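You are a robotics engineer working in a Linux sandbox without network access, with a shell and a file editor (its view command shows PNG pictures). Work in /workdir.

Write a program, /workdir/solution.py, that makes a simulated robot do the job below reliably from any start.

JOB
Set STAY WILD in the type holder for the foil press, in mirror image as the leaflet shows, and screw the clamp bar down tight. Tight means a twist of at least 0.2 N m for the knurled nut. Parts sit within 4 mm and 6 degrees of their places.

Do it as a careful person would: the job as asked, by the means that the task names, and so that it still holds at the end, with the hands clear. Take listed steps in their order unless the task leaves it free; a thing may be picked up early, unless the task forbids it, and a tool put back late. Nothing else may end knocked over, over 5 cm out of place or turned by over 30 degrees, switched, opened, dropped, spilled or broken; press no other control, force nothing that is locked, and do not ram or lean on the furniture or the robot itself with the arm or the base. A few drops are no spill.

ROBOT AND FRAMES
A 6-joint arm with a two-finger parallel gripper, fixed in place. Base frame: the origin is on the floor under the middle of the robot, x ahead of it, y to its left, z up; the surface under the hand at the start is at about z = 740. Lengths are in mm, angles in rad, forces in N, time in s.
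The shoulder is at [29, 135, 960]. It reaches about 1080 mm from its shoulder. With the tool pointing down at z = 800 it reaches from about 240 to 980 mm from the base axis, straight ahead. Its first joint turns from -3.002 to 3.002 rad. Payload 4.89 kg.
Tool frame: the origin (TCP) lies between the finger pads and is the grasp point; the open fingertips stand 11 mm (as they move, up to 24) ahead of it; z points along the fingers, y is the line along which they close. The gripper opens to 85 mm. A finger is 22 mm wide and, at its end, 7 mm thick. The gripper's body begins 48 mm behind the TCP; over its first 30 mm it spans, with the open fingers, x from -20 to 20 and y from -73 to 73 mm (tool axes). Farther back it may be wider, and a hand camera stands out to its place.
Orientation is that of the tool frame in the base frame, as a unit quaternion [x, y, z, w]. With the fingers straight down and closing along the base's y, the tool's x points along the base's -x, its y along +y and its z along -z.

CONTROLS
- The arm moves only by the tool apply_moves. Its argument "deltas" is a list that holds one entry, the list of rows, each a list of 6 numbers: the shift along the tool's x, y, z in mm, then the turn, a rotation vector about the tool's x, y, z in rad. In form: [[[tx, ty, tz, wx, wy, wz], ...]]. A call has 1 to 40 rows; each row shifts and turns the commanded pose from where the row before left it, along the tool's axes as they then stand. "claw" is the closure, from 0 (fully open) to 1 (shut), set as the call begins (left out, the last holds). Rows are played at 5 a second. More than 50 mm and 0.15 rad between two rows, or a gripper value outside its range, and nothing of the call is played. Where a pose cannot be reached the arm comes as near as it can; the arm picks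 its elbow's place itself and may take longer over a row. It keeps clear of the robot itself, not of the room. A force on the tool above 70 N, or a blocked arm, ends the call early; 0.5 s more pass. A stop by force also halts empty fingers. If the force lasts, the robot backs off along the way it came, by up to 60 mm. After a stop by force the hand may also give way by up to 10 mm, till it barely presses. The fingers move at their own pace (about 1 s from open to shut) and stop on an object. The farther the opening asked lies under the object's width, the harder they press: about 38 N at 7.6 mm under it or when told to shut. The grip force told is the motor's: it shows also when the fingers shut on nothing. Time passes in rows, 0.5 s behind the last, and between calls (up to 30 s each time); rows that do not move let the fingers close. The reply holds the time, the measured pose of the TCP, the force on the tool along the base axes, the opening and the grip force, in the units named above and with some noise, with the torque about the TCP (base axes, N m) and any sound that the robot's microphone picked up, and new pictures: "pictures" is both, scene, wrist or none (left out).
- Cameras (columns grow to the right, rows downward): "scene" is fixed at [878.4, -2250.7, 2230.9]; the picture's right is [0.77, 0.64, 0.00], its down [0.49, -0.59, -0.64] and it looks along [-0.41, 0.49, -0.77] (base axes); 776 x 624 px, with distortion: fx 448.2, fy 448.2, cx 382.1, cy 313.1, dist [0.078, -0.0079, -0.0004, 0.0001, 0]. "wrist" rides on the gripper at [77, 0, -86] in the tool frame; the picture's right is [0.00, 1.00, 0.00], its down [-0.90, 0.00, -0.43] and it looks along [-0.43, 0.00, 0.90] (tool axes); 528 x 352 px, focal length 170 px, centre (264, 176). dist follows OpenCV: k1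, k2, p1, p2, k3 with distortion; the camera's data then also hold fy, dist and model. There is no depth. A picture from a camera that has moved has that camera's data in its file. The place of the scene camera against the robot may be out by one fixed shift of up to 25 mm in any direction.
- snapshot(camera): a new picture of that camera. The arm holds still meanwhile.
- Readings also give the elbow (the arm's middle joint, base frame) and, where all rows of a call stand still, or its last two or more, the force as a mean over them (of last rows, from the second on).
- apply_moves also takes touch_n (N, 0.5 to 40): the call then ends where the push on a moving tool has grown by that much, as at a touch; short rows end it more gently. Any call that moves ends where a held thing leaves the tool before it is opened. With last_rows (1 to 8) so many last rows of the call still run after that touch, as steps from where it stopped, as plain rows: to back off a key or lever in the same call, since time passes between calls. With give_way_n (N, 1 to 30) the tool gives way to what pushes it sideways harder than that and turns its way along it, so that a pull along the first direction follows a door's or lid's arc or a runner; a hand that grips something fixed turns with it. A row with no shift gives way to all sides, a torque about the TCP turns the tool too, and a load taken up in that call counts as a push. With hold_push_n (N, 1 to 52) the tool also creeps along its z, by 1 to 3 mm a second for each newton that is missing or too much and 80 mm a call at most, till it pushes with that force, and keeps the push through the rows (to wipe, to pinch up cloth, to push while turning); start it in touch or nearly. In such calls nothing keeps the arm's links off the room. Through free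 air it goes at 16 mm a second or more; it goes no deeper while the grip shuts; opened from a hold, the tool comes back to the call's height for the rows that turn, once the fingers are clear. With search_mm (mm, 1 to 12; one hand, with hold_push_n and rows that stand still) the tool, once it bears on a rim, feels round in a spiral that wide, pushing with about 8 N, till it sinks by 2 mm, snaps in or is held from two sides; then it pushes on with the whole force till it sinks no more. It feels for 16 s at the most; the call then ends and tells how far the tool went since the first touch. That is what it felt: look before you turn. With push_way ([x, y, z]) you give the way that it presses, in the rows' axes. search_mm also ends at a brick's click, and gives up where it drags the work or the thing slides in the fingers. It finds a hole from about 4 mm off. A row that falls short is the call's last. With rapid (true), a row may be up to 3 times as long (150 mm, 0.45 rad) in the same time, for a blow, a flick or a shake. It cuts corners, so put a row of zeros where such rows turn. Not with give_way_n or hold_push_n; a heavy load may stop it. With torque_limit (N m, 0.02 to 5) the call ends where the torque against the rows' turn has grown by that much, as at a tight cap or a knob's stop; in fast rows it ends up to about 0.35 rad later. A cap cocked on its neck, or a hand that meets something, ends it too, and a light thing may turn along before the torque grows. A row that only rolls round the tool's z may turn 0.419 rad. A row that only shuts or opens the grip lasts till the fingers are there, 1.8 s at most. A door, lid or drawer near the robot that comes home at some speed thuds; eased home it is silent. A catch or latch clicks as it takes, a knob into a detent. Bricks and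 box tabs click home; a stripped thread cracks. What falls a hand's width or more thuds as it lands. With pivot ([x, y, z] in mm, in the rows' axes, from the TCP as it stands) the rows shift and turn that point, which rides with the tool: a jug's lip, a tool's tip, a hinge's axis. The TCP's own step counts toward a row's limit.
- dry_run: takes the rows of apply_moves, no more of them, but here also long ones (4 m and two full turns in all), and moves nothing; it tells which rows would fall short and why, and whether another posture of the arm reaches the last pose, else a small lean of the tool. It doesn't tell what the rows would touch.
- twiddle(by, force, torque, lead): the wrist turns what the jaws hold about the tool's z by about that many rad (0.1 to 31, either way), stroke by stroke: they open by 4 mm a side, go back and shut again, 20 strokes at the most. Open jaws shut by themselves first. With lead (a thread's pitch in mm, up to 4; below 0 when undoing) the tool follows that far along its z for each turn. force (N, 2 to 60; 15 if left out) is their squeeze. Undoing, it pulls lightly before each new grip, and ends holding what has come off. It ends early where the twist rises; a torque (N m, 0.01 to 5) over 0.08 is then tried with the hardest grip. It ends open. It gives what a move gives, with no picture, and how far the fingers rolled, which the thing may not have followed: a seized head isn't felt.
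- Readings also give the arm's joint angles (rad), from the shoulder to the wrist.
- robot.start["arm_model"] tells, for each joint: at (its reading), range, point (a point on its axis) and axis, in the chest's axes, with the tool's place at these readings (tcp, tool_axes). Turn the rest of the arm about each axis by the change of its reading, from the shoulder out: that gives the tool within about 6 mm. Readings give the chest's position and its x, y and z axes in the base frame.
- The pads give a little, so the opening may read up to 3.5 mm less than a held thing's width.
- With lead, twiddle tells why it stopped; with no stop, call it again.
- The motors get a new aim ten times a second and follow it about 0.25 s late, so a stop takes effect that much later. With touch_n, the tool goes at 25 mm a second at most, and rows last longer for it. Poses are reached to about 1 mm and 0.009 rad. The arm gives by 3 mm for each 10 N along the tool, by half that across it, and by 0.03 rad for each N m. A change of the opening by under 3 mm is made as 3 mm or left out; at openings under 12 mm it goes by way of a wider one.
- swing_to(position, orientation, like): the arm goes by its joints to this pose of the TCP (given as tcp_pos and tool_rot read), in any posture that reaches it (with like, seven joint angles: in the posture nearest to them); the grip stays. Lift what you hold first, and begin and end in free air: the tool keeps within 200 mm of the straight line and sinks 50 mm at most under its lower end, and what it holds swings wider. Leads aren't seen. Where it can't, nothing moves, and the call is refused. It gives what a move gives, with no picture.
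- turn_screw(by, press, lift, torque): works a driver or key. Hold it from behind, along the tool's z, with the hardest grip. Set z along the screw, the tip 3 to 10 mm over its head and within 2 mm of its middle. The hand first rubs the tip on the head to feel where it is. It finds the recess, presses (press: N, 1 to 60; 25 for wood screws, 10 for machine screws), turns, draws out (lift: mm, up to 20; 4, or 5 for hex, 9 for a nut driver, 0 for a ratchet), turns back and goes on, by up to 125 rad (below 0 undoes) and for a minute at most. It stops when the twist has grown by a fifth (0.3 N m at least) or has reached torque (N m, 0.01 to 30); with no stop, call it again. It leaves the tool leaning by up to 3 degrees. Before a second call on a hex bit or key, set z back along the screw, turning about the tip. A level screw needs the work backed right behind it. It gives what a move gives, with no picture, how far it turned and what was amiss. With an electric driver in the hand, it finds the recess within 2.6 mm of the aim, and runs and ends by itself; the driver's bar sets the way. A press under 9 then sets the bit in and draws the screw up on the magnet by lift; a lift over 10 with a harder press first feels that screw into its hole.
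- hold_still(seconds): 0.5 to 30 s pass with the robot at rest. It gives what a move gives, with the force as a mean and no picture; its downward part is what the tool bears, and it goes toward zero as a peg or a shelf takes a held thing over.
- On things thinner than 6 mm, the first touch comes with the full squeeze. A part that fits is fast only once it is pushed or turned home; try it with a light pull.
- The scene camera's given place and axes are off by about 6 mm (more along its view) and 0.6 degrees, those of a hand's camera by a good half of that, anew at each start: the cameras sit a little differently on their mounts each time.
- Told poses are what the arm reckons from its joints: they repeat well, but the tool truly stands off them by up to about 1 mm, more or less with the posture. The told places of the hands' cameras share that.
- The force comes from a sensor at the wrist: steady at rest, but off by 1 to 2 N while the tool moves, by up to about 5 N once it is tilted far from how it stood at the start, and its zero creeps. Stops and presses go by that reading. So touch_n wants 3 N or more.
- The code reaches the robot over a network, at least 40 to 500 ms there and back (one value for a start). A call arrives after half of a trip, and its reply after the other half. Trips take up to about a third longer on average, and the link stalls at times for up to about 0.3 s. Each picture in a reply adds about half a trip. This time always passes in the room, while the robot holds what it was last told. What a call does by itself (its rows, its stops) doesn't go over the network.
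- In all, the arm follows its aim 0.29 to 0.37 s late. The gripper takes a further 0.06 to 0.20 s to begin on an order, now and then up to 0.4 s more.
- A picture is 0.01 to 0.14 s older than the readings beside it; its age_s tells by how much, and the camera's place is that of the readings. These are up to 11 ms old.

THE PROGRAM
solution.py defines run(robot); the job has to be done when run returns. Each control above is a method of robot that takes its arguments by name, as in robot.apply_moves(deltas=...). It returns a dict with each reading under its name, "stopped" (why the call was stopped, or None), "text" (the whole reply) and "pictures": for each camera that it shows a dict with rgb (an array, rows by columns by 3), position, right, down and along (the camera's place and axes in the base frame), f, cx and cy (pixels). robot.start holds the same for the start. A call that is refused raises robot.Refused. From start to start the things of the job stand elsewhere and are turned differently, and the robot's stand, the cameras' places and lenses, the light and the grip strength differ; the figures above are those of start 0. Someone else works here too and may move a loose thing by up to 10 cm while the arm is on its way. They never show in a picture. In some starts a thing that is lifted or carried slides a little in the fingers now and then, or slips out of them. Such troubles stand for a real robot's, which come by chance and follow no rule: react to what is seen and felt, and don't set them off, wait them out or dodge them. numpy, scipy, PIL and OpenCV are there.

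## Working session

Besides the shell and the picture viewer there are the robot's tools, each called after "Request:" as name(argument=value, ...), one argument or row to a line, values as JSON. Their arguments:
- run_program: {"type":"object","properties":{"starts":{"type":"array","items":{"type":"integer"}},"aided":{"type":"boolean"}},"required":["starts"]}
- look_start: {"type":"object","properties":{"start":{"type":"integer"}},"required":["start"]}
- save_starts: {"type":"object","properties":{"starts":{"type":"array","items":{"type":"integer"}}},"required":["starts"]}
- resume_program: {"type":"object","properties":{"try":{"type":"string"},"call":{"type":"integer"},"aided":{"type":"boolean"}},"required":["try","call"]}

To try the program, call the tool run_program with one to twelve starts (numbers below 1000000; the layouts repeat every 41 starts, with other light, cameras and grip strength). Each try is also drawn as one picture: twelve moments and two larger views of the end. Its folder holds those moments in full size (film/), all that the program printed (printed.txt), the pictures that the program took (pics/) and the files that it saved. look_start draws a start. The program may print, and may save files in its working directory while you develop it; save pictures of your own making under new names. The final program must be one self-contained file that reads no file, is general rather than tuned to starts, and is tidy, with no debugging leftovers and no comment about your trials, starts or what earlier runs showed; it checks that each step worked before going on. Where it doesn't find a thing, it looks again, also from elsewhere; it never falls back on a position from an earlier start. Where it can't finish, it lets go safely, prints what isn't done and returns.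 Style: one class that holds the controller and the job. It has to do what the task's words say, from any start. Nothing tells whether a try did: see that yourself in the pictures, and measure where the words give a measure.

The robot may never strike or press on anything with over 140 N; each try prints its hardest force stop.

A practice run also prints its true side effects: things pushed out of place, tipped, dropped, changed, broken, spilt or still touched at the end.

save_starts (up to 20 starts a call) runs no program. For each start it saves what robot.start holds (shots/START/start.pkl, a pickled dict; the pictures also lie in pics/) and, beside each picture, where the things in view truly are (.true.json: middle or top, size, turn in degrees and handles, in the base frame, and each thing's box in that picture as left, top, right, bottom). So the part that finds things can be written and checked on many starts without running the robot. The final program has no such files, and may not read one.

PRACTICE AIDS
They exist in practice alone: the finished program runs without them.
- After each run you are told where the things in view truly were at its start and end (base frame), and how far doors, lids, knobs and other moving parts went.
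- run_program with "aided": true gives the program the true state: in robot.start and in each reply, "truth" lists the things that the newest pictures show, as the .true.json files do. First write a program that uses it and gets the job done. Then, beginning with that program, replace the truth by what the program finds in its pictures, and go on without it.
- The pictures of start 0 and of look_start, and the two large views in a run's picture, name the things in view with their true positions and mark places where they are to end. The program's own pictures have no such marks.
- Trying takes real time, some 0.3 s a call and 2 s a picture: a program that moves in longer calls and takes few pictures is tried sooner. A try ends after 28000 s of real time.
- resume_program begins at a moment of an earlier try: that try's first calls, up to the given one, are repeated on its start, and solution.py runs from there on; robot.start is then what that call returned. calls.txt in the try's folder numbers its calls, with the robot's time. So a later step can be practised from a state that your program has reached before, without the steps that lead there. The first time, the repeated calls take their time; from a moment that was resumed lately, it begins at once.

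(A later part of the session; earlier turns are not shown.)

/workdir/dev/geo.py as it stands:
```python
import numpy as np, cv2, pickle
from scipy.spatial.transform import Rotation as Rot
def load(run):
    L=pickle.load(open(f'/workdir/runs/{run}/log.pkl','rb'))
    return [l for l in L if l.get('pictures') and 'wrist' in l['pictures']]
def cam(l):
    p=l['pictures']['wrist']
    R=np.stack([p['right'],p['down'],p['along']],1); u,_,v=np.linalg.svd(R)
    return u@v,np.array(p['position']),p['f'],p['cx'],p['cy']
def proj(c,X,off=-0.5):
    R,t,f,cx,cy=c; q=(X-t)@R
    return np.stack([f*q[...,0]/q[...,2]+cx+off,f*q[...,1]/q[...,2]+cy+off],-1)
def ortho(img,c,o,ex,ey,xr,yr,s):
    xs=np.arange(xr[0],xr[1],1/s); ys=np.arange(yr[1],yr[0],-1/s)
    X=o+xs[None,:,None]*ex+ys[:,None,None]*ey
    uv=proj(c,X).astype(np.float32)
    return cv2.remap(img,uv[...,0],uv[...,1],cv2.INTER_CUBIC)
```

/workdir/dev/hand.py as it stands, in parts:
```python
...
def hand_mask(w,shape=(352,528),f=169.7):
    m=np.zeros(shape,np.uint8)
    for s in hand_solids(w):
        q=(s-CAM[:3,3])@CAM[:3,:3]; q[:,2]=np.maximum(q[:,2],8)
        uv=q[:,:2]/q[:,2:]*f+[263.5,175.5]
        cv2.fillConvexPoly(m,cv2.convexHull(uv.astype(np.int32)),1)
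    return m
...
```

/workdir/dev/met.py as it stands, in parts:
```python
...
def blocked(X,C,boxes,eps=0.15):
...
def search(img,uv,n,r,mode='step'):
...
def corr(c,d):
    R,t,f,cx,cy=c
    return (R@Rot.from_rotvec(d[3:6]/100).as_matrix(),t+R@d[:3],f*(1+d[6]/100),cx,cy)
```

View /workdir/dev/m.png

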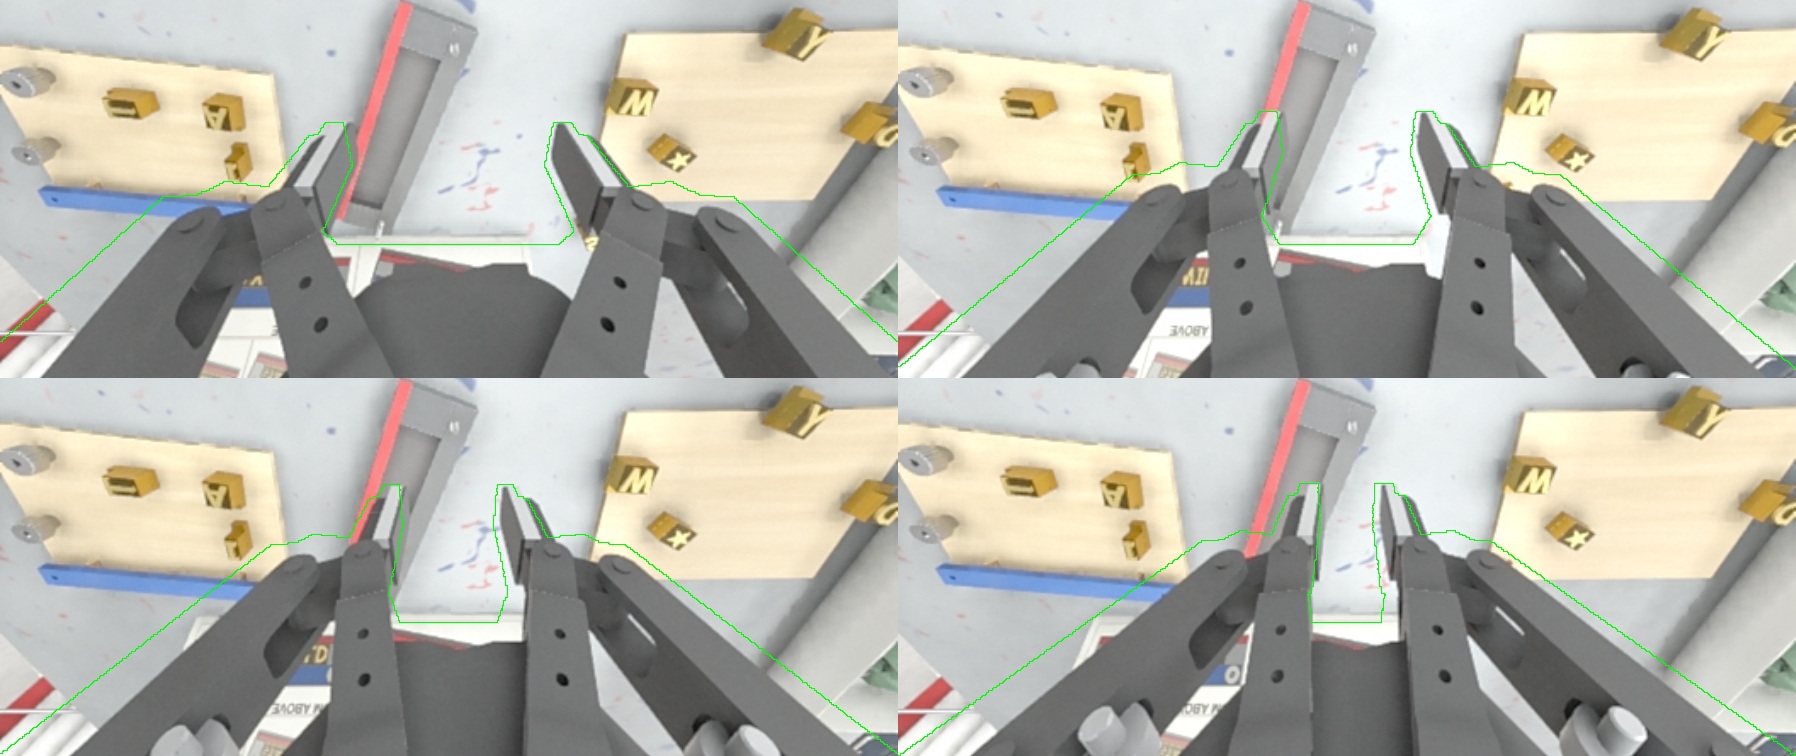

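View /workdir/dev/m1.png

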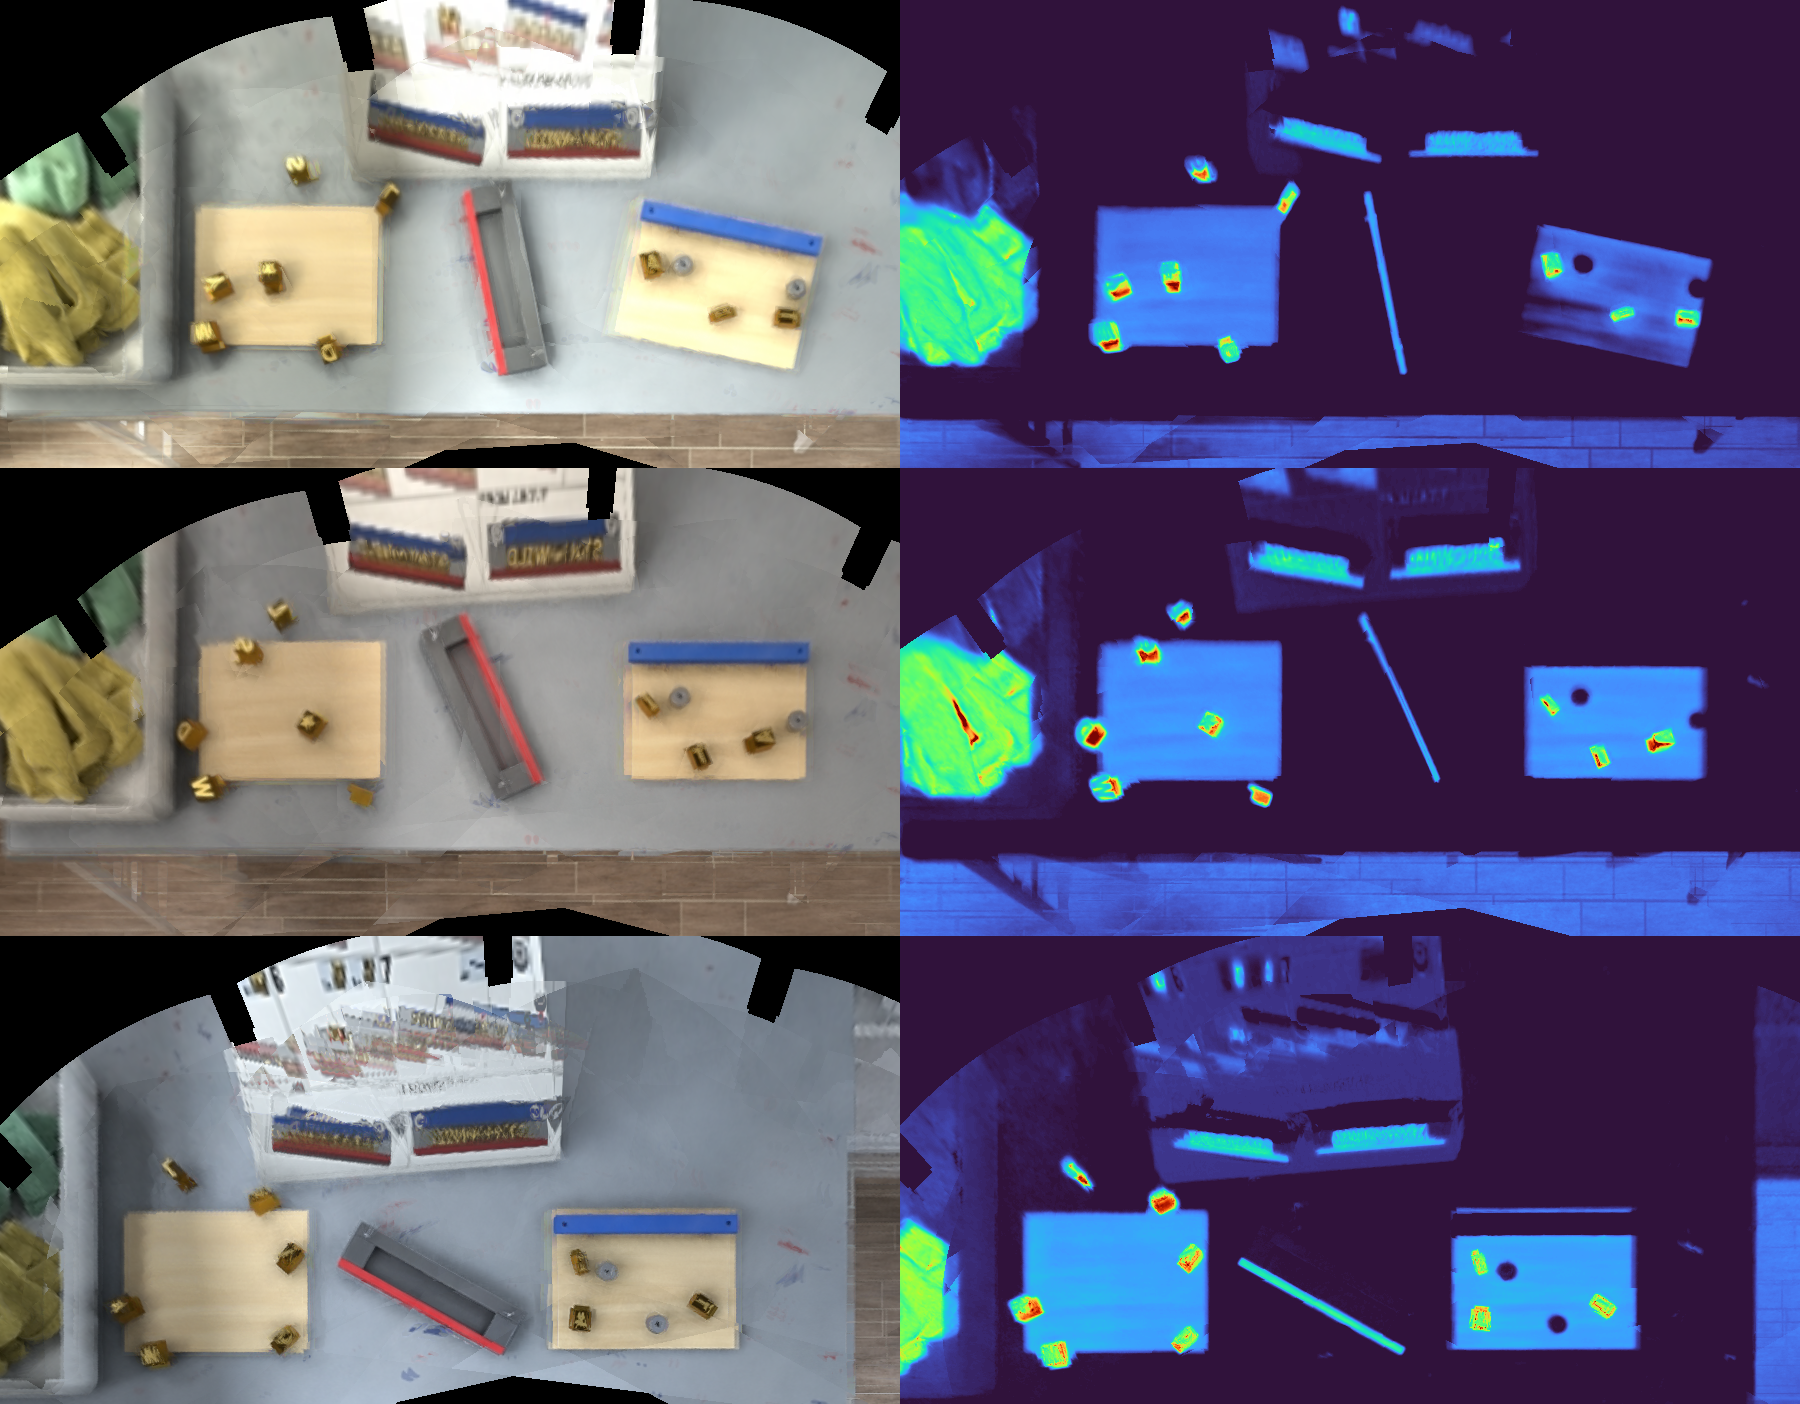

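```bash
cd /workdir/dev; cat > m_block.py <<'EOF'
from met import *
L=load('005_start19'); he=np.load('he19.npy')[:7]
# shift the camera along the tool z so that the table comes out at 740
he[:3]+=4.8*np.array([0,-0.432,0.9018]); he[6]=0
T=[t for t in L[0]['truth'] if 'block' in t['name']] 
T={t['name']:t for l in L for t in l['truth'] if 'block' in t['name']}
order=['letter s','letter t','letter a','letter y','star','letter w','letter i','letter l','letter d']
T=[T[n+' type block'] for n in order]
def boxes(w,g):
    d,hd,ht,hb=g
    return [(-w/2,w/2,-d/2,hd-d/2,0,hb),(-w/2,w/2,hd-d/2,d/2,0,ht)]
def samp(w,g):
    d,hd,ht,hb=g
    pr=np.array([(-d/2,0),(d/2,0),(d/2,ht),(hd-d/2,ht),(hd-d/2,hb),(-d/2,hb)]); E=[];N=[]
    for i in range(6):
        a,b=pr[i],pr[(i+1)%6]
        for s in (-1,1): E.append(([s*w/2,*a],[s*w/2,*b])); N.append([12,3,3,4,9,7][i])
        E.append(([-w/2,*a],[w/2,*a])); N.append(6)
    X=[];D=[]
    for (a,b),n in zip(E,N):
        a=np.array(a);b=np.array(b)
        for s in (np.arange(n)+1)/(n+1): X.append(a+s*(b-a)); D.append((b-a)/np.linalg.norm(b-a))
    return np.array(X),np.array(D)
x=np.r_[36,28,8,21,np.concatenate([[t['size'][0],*t['centre'][:2],t['foot_top_z'][0],np.radians(t['yaw'])*20] for t in T])]
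x0=x.copy()
def blk(x,i):
    w,px,py,pz,a=x[4+5*i:9+5*i]; return w,Rot.from_rotvec([0,0,a/20]).as_matrix(),np.array([px,py,pz])
for r in (3,2.5,2,1.5,1.2,1.2):
    obs=[]
    for i in range(9):
        w,R,t=blk(x,i); X,D=samp(w,x[:4]); W=X@R.T+t
        for l in L:
            c=corr(cam(l),he); u=proj(c,t)
            if np.linalg.norm(t-c[1])>220 or not(20<u[0]<508 and 20<u[1]<190) or (t-c[1])@c[0][:,2]<40: continue
            img=l['pictures']['wrist']['rgb'].astype(np.float32)
            uv=proj(c,W); tg=proj(c,W+D@R.T*.1)-uv; tg/=np.linalg.norm(tg,axis=1)[:,None]; n=np.stack([tg[:,1],-tg[:,0]],1)
            off,g=search(img,uv,n,r); ok=~blocked(X,(c[1]-t)@R,boxes(w,x[:4]),0.02)&(g>25)
            obs.append((i,c,np.where(ok)[0],(uv+off[:,None]*n)[ok],n[ok]))
    def res(x):
        W=[]
        for i in range(9):
            w,R,t=blk(x,i); W.append(samp(w,x[:4])[0]@R.T+t)
        return np.concatenate([((proj(c,W[i][k])-m)*n).sum(1) for i,c,k,m,n in obs]+[(x-x0)*.1,(x-x0)[7::5]*2])
    s=least_squares(res,x,loss='cauchy',f_scale=0.4,max_nfev=8); x=s.x
    print(len(s.fun),np.median(abs(s.fun)).round(2),x[:4].round(2))
print(np.c_[x[4::5],(x-x0)[5::5],(x-x0)[6::5],(x-x0)[7::5],np.degrees((x-x0)[8::5]/20)].round(2),x[4::5].sum())
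out=[];keep=[]
for i in range(9):
    w,R,t=blk(x,i); l=L[13+2*i]; c=corr(cam(l),he)
    im=ortho(l['pictures']['wrist']['rgb'],c,t+[0,0,23],R[:,0],R[:,1],(-17,17),(-20,12),16); keep.append((w,R,t))
    im=np.clip(im*1.4,0,255).astype(np.uint8)
    for k in range(-15,16,5):
        for j in range(-20,11,5): cv2.circle(im,((k+17)*16,(12-j)*16),2,(0,255,255) if k or j else (255,0,0),-1)
    out.append(im)
cv2.imwrite('m.png',np.vstack([np.hstack(out[i*3:i*3+3]) for i in range(3)])[:,:,::-1])
pickle.dump((he,keep),open('blk19.pkl','wb'))
EOF
python3 m_block.py
```

```text
3455 0.43 [35.87 27.7   7.66 20.02]
3600 0.39 [35.8  27.73  7.59 19.68]
3434 0.34 [35.77 27.72  7.56 19.6 ]
3183 0.3 [35.77 27.72  7.53 19.56]
2809 0.25 [35.79 27.74  7.51 19.51]
2764 0.24 [35.8  27.73  7.5  19.51]
[[ 2.07500e+01  3.64269e+03  7.17631e+03 -5.37015e+03 -0.00000e+00]
 [ 1.95800e+01  6.00000e-02 -2.80000e-01 -5.30000e-01  1.00000e-01]
 [ 2.28300e+01  6.30000e-01 -1.30000e-01 -6.80000e-01  5.50000e-01]
 [ 2.17000e+01  1.03000e+00 -2.00000e-01 -3.80000e-01 -7.00000e-02]
 [ 2.46800e+01 -1.40000e-01  3.70000e-01 -1.04000e+00  2.70000e-01]
 [ 2.94900e+01  2.10000e-01  4.90000e-01 -9.00000e-01  1.20000e-01]
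 [ 1.28400e+01  4.40000e-01  3.00000e-01 -6.40000e-01  2.70000e-01]
 [ 1.62700e+01  7.40000e-01  2.10000e-01  6.00000e-02 -3.46000e+00]
 [ 2.06300e+01  5.00000e-02  5.50000e-01 -7.40000e-01 -1.50000e-01]] 188.77309482766097
```

View /workdir/dev/m.png

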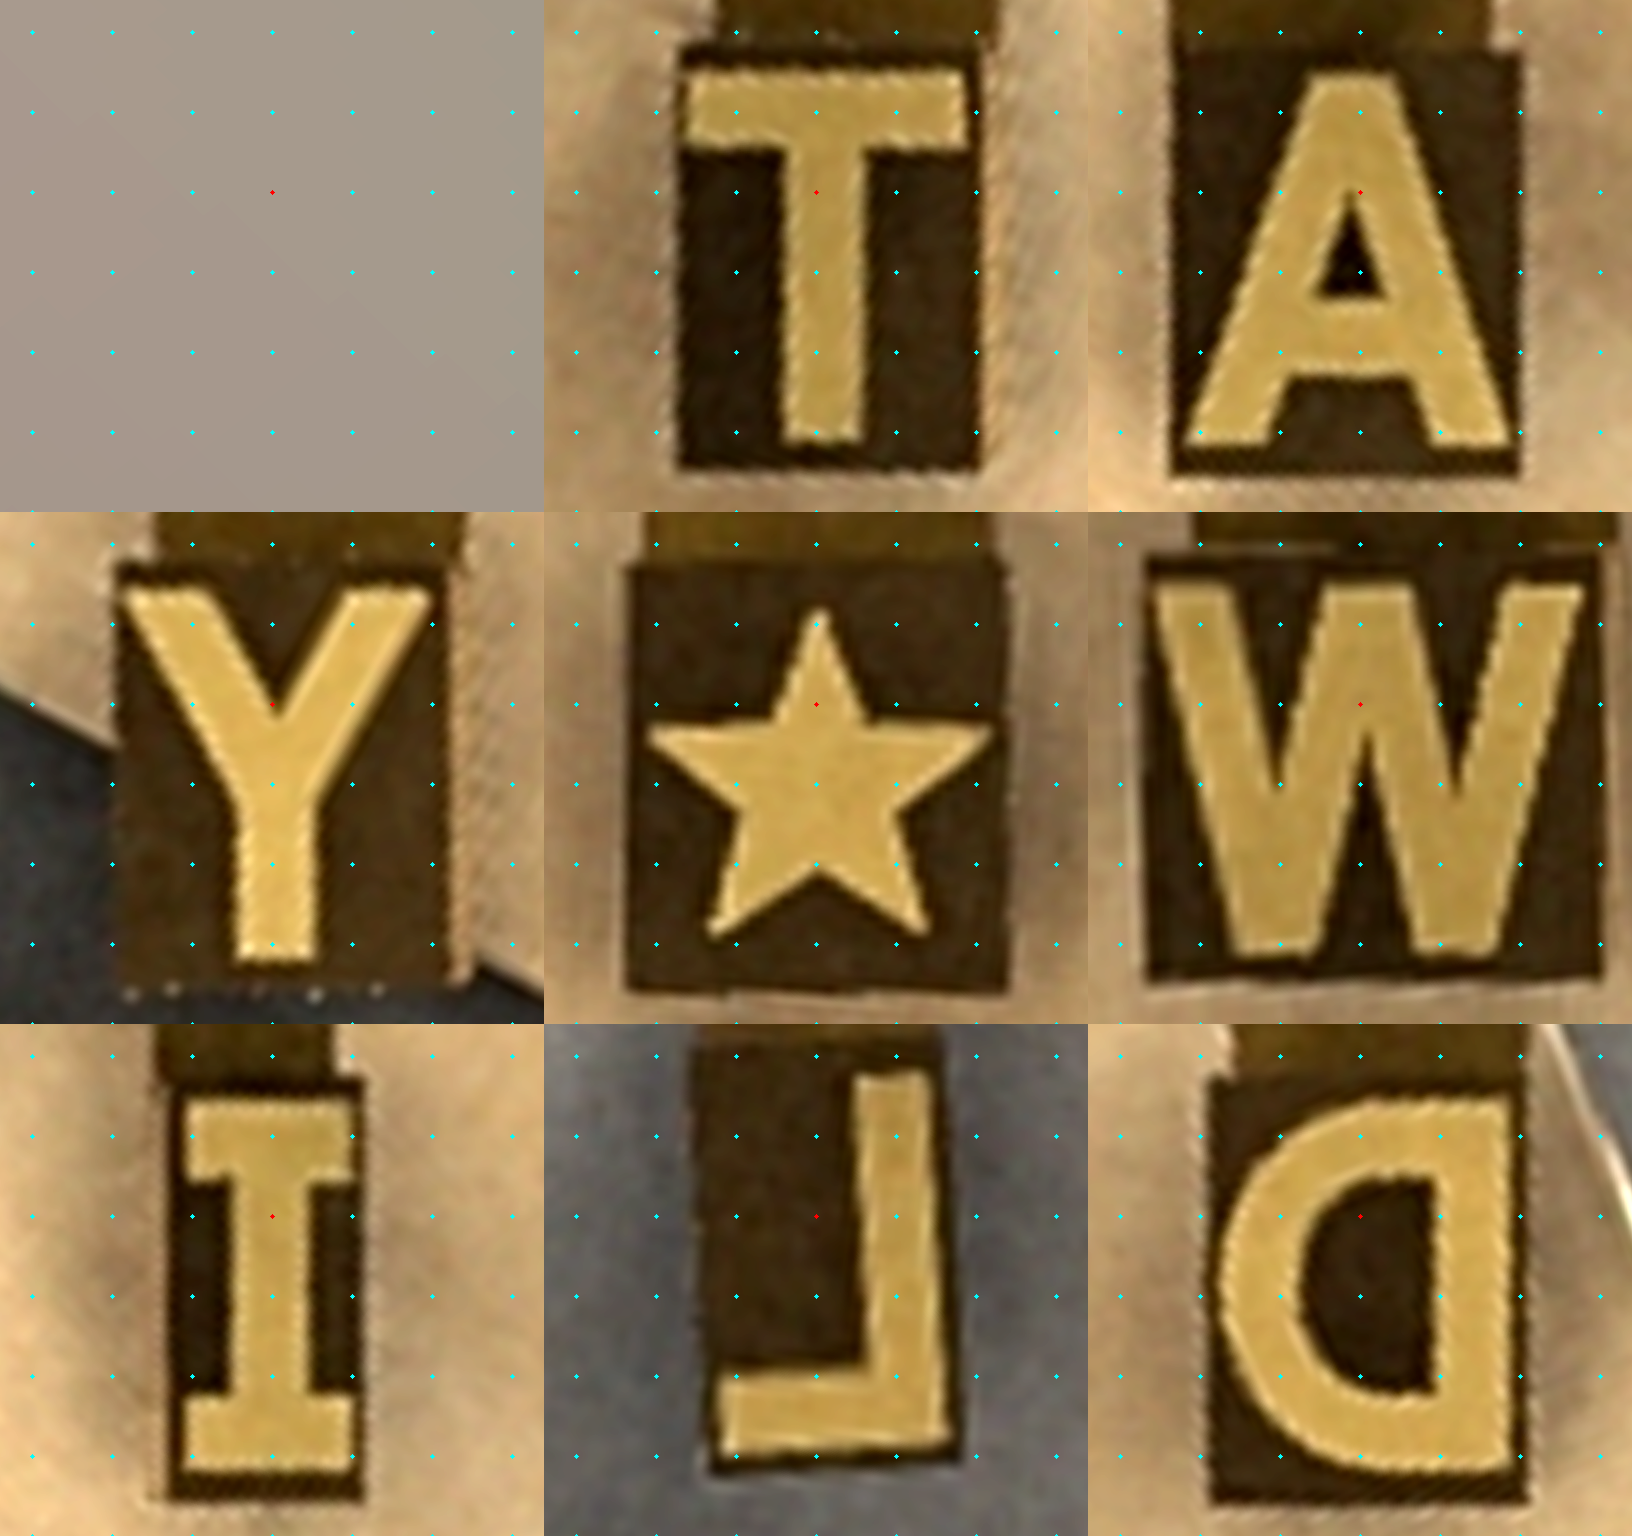

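```bash
cd /workdir/dev
cat > t2.py <<'EOF'
from met import *
L=load('005_start19'); he,keep=pickle.load(open('blk19.pkl','rb'))
def grid(l,t,a,xr,yr,s):
    R=Rot.from_rotvec([0,0,np.radians(a)]).as_matrix()
    im=ortho(l['pictures']['wrist']['rgb'],corr(cam(l),he),np.array(t,float),R[:,0],R[:,1],xr,yr,s)
    im=np.clip(im*1.4,0,255).astype(np.uint8)
    for k in range(-150,151,5):
        for j in range(-50,51,5): cv2.circle(im,(int((k-xr[0])*s),int((yr[1]-j)*s)),2,(0,255,255) if k or j else (255,0,0),-1)
    return im
a=grid(L[13],(430,817,763),-83,(-17,17),(-20,12),16)
b=grid(L[33],(723,308,769),-36,(-17,17),(-16,16),16)
c=cv2.resize(L[6]['pictures']['wrist']['rgb'][10:90,0:85],(544,512),interpolation=cv2.INTER_CUBIC)
c=cv2.resize(L[7]['pictures']['wrist']['rgb'][10:90,0:85],(544,512),interpolation=cv2.INTER_CUBIC)
d=grid(L[31],(806,330,764),-36,(-136,136),(-25,25),6)
e=grid(L[32],(806,330,764),-36,(-136,136),(-25,25),6)
f=cv2.resize(L[4]['pictures']['wrist']['rgb'][165:245,420:505],(544,512),interpolation=cv2.INTER_CUBIC)
g=cv2.resize(L[34]['pictures']['wrist']['rgb'][160:200,243:286],(544,512),interpolation=cv2.INTER_CUBIC)
h=cv2.resize(L[3]['pictures']['wrist']['rgb'][70:150,350:435],(544,512),interpolation=cv2.INTER_CUBIC)
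cv2.imwrite('m.png',np.vstack([np.hstack([a,b,c]),d,e,np.hstack([f,g,h])])[:,:,::-1])
EOF
python3 t2.py
```

```text
(no output)
```

View /workdir/dev/m.png

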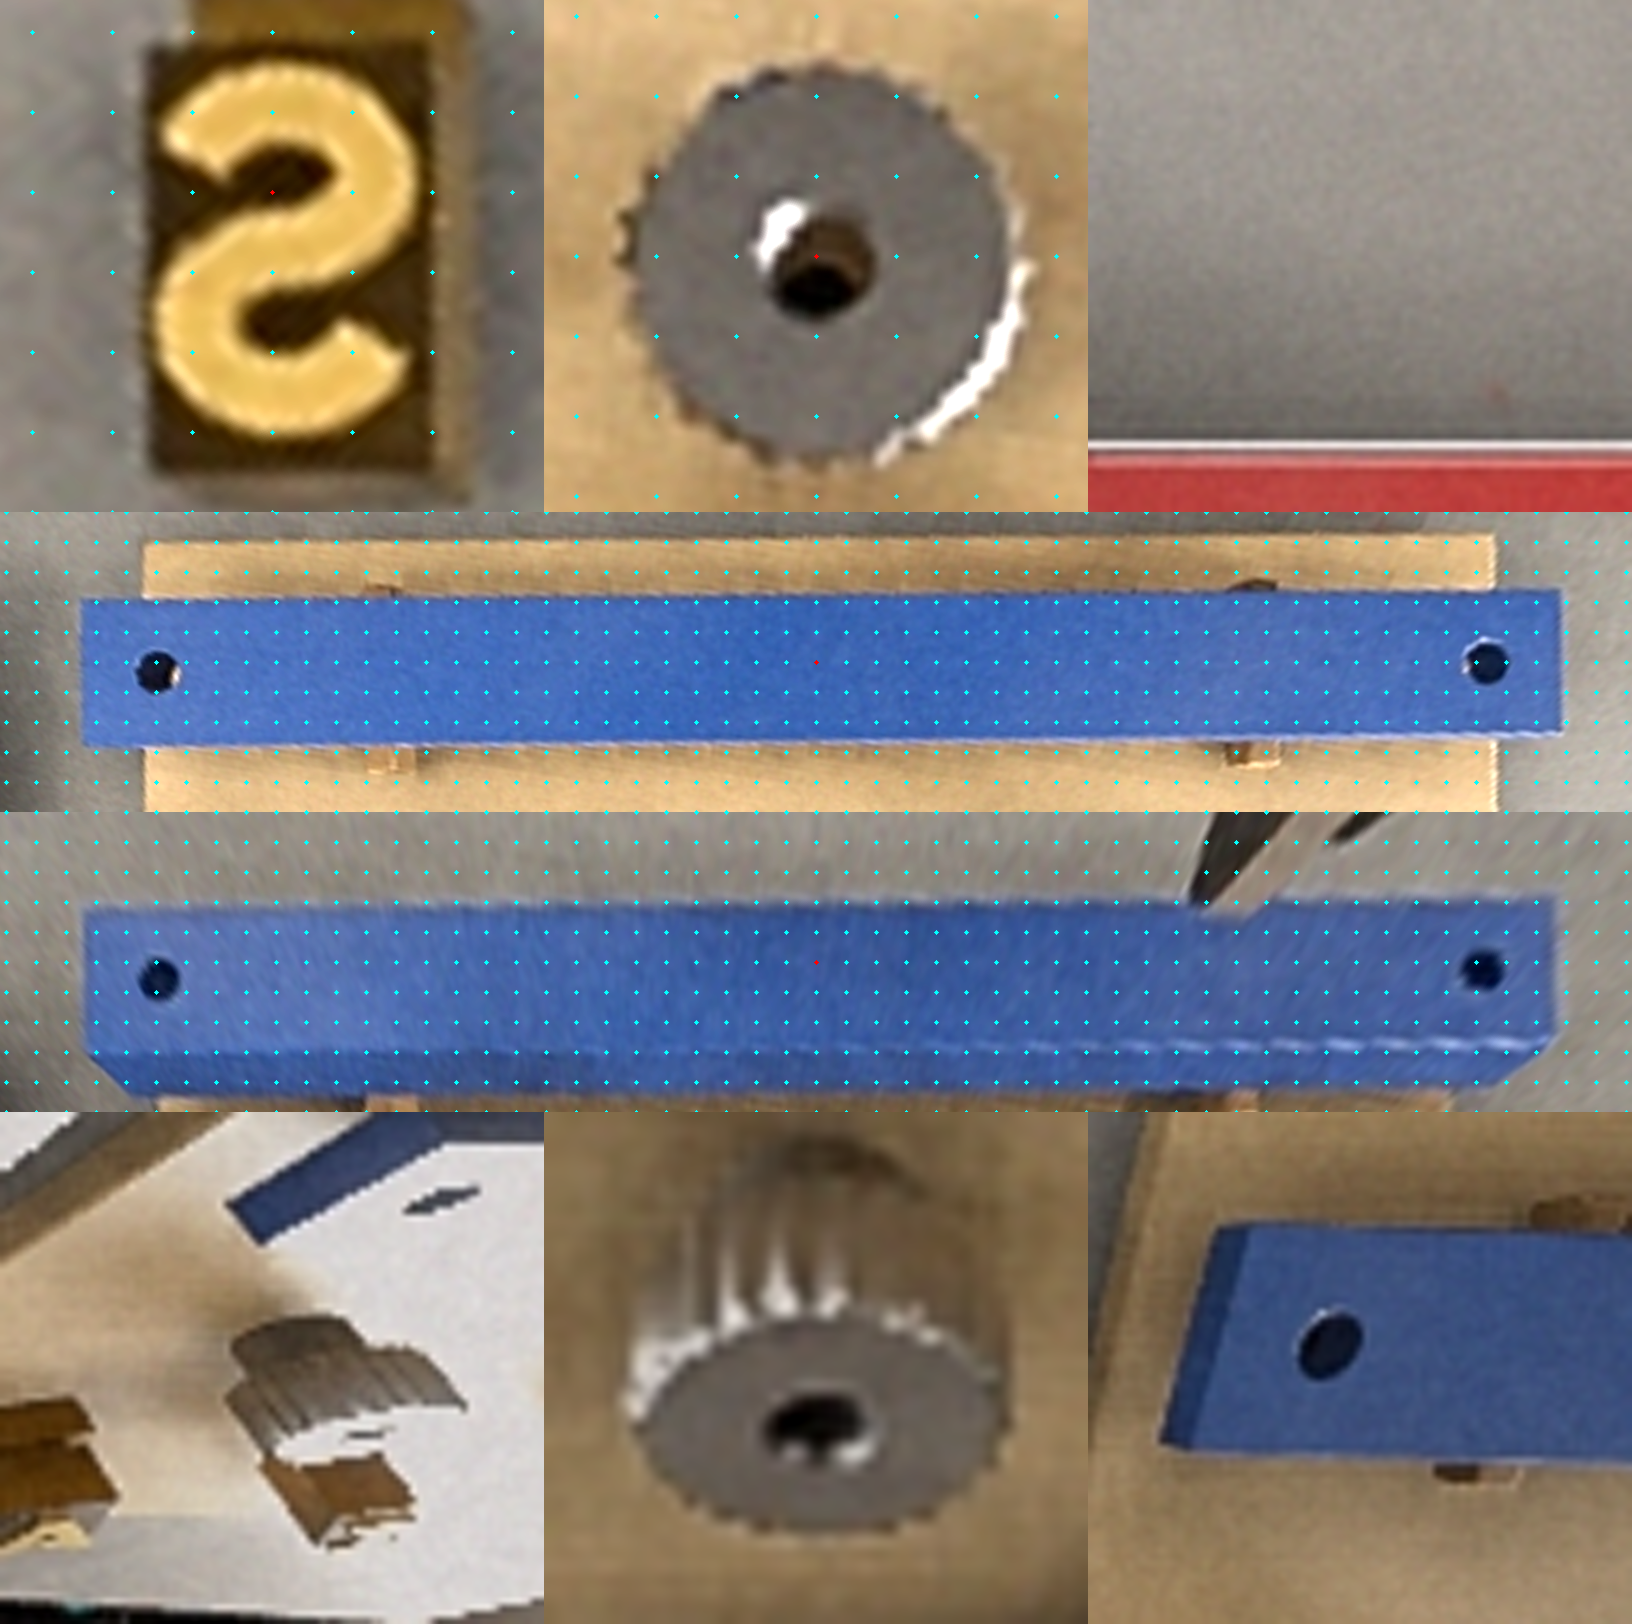

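```bash
cd /workdir/dev; cat > t3.py <<'EOF'
from geo import *; from hand import hand_mask
import warnings; warnings.simplefilter('ignore')
ok=1-cv2.dilate(hand_mask(85),np.ones((15,15)))
def stack(L,o,ex,ey,xr,yr,s,lim=1.7):
    st=[]
    for l in L:
        im=l['pictures']['wrist']['rgb'].astype(np.float32); c=cam(l)
        xs=np.arange(*xr,1/s); ys=np.arange(yr[1],yr[0],-1/s)
        X=o+xs[None,:,None]*ex+ys[:,None,None]*ey; q=(X-c[1]); uv=proj(c,X).astype(np.float32)
        a=cv2.remap(np.dstack([im,ok]),uv[...,0],uv[...,1],cv2.INTER_LINEAR)
        good=(a[...,3]>.99)&(q@c[0][:,2]>10)&(np.linalg.norm(q,axis=-1)<2*abs(q@np.cross(ex,ey)))
        st.append(np.where(good[...,None],a[...,:3],np.nan))
    return np.array(st)
L=load('004_start13')
f=np.array([.7071,.7071,0]); ex=np.array([.7071,-.7071,0]); z=np.array([0,0,1.])
best=[]
for lean in np.radians(np.arange(24,40,2)):
  for d in range(-110,-80,3):
    st=stack(L,np.array([701,701,740.])+d*f,ex,f*np.sin(lean)+z*np.cos(lean),(-200,200),(10,280),.4)
    best.append((np.nanmean(np.nanstd(st.mean(-1),0)),np.degrees(lean),d))
print(sorted(best)[:3]); _,lean,d=min(best); lean=np.radians(lean)
a=np.nan_to_num(np.nanmedian(stack(L,np.array([701,701,740.])+d*f,ex,f*np.sin(lean)+z*np.cos(lean),(-225,225),(-10,120),4),0)).astype(np.uint8)
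for k in range(-220,221,20):
    for j in range(0,120,10): cv2.circle(a,((k+225)*4,(120-j)*4),2,(0,255,0) if k%100 or j%50 else (255,0,255),-1)
out=[]
for s,c in ((1,(182,1023)),(3,(111,1094)),(6,(217,1059)),(11,(40,1023))):
    L=load(f'007_start{s}')
    st=stack(L,np.array([*c,800.]),ex,f,(-25,200),(-280,100),2); m=np.nan_to_num(np.nanmedian(st,0)).astype(np.uint8)
    for y in range(-230,100,30): cv2.circle(m,(300,(100-y)*2),2,(255,0,255),-1)
    for x in range(0,126,25): cv2.circle(m,((x+25)*2,660),2,(255,0,255),-1)
    out.append(m)
cv2.imwrite('m.png',np.vstack([a,np.hstack(out)])[:,:,::-1])
EOF
python3 t3.py
```

```text
[(np.float32(10.617826), np.float64(29.999999999999996), -98), (np.float32(12.401486), np.float64(29.999999999999996), -101), (np.float32(12.692029), np.float64(32.0), -104)]
```

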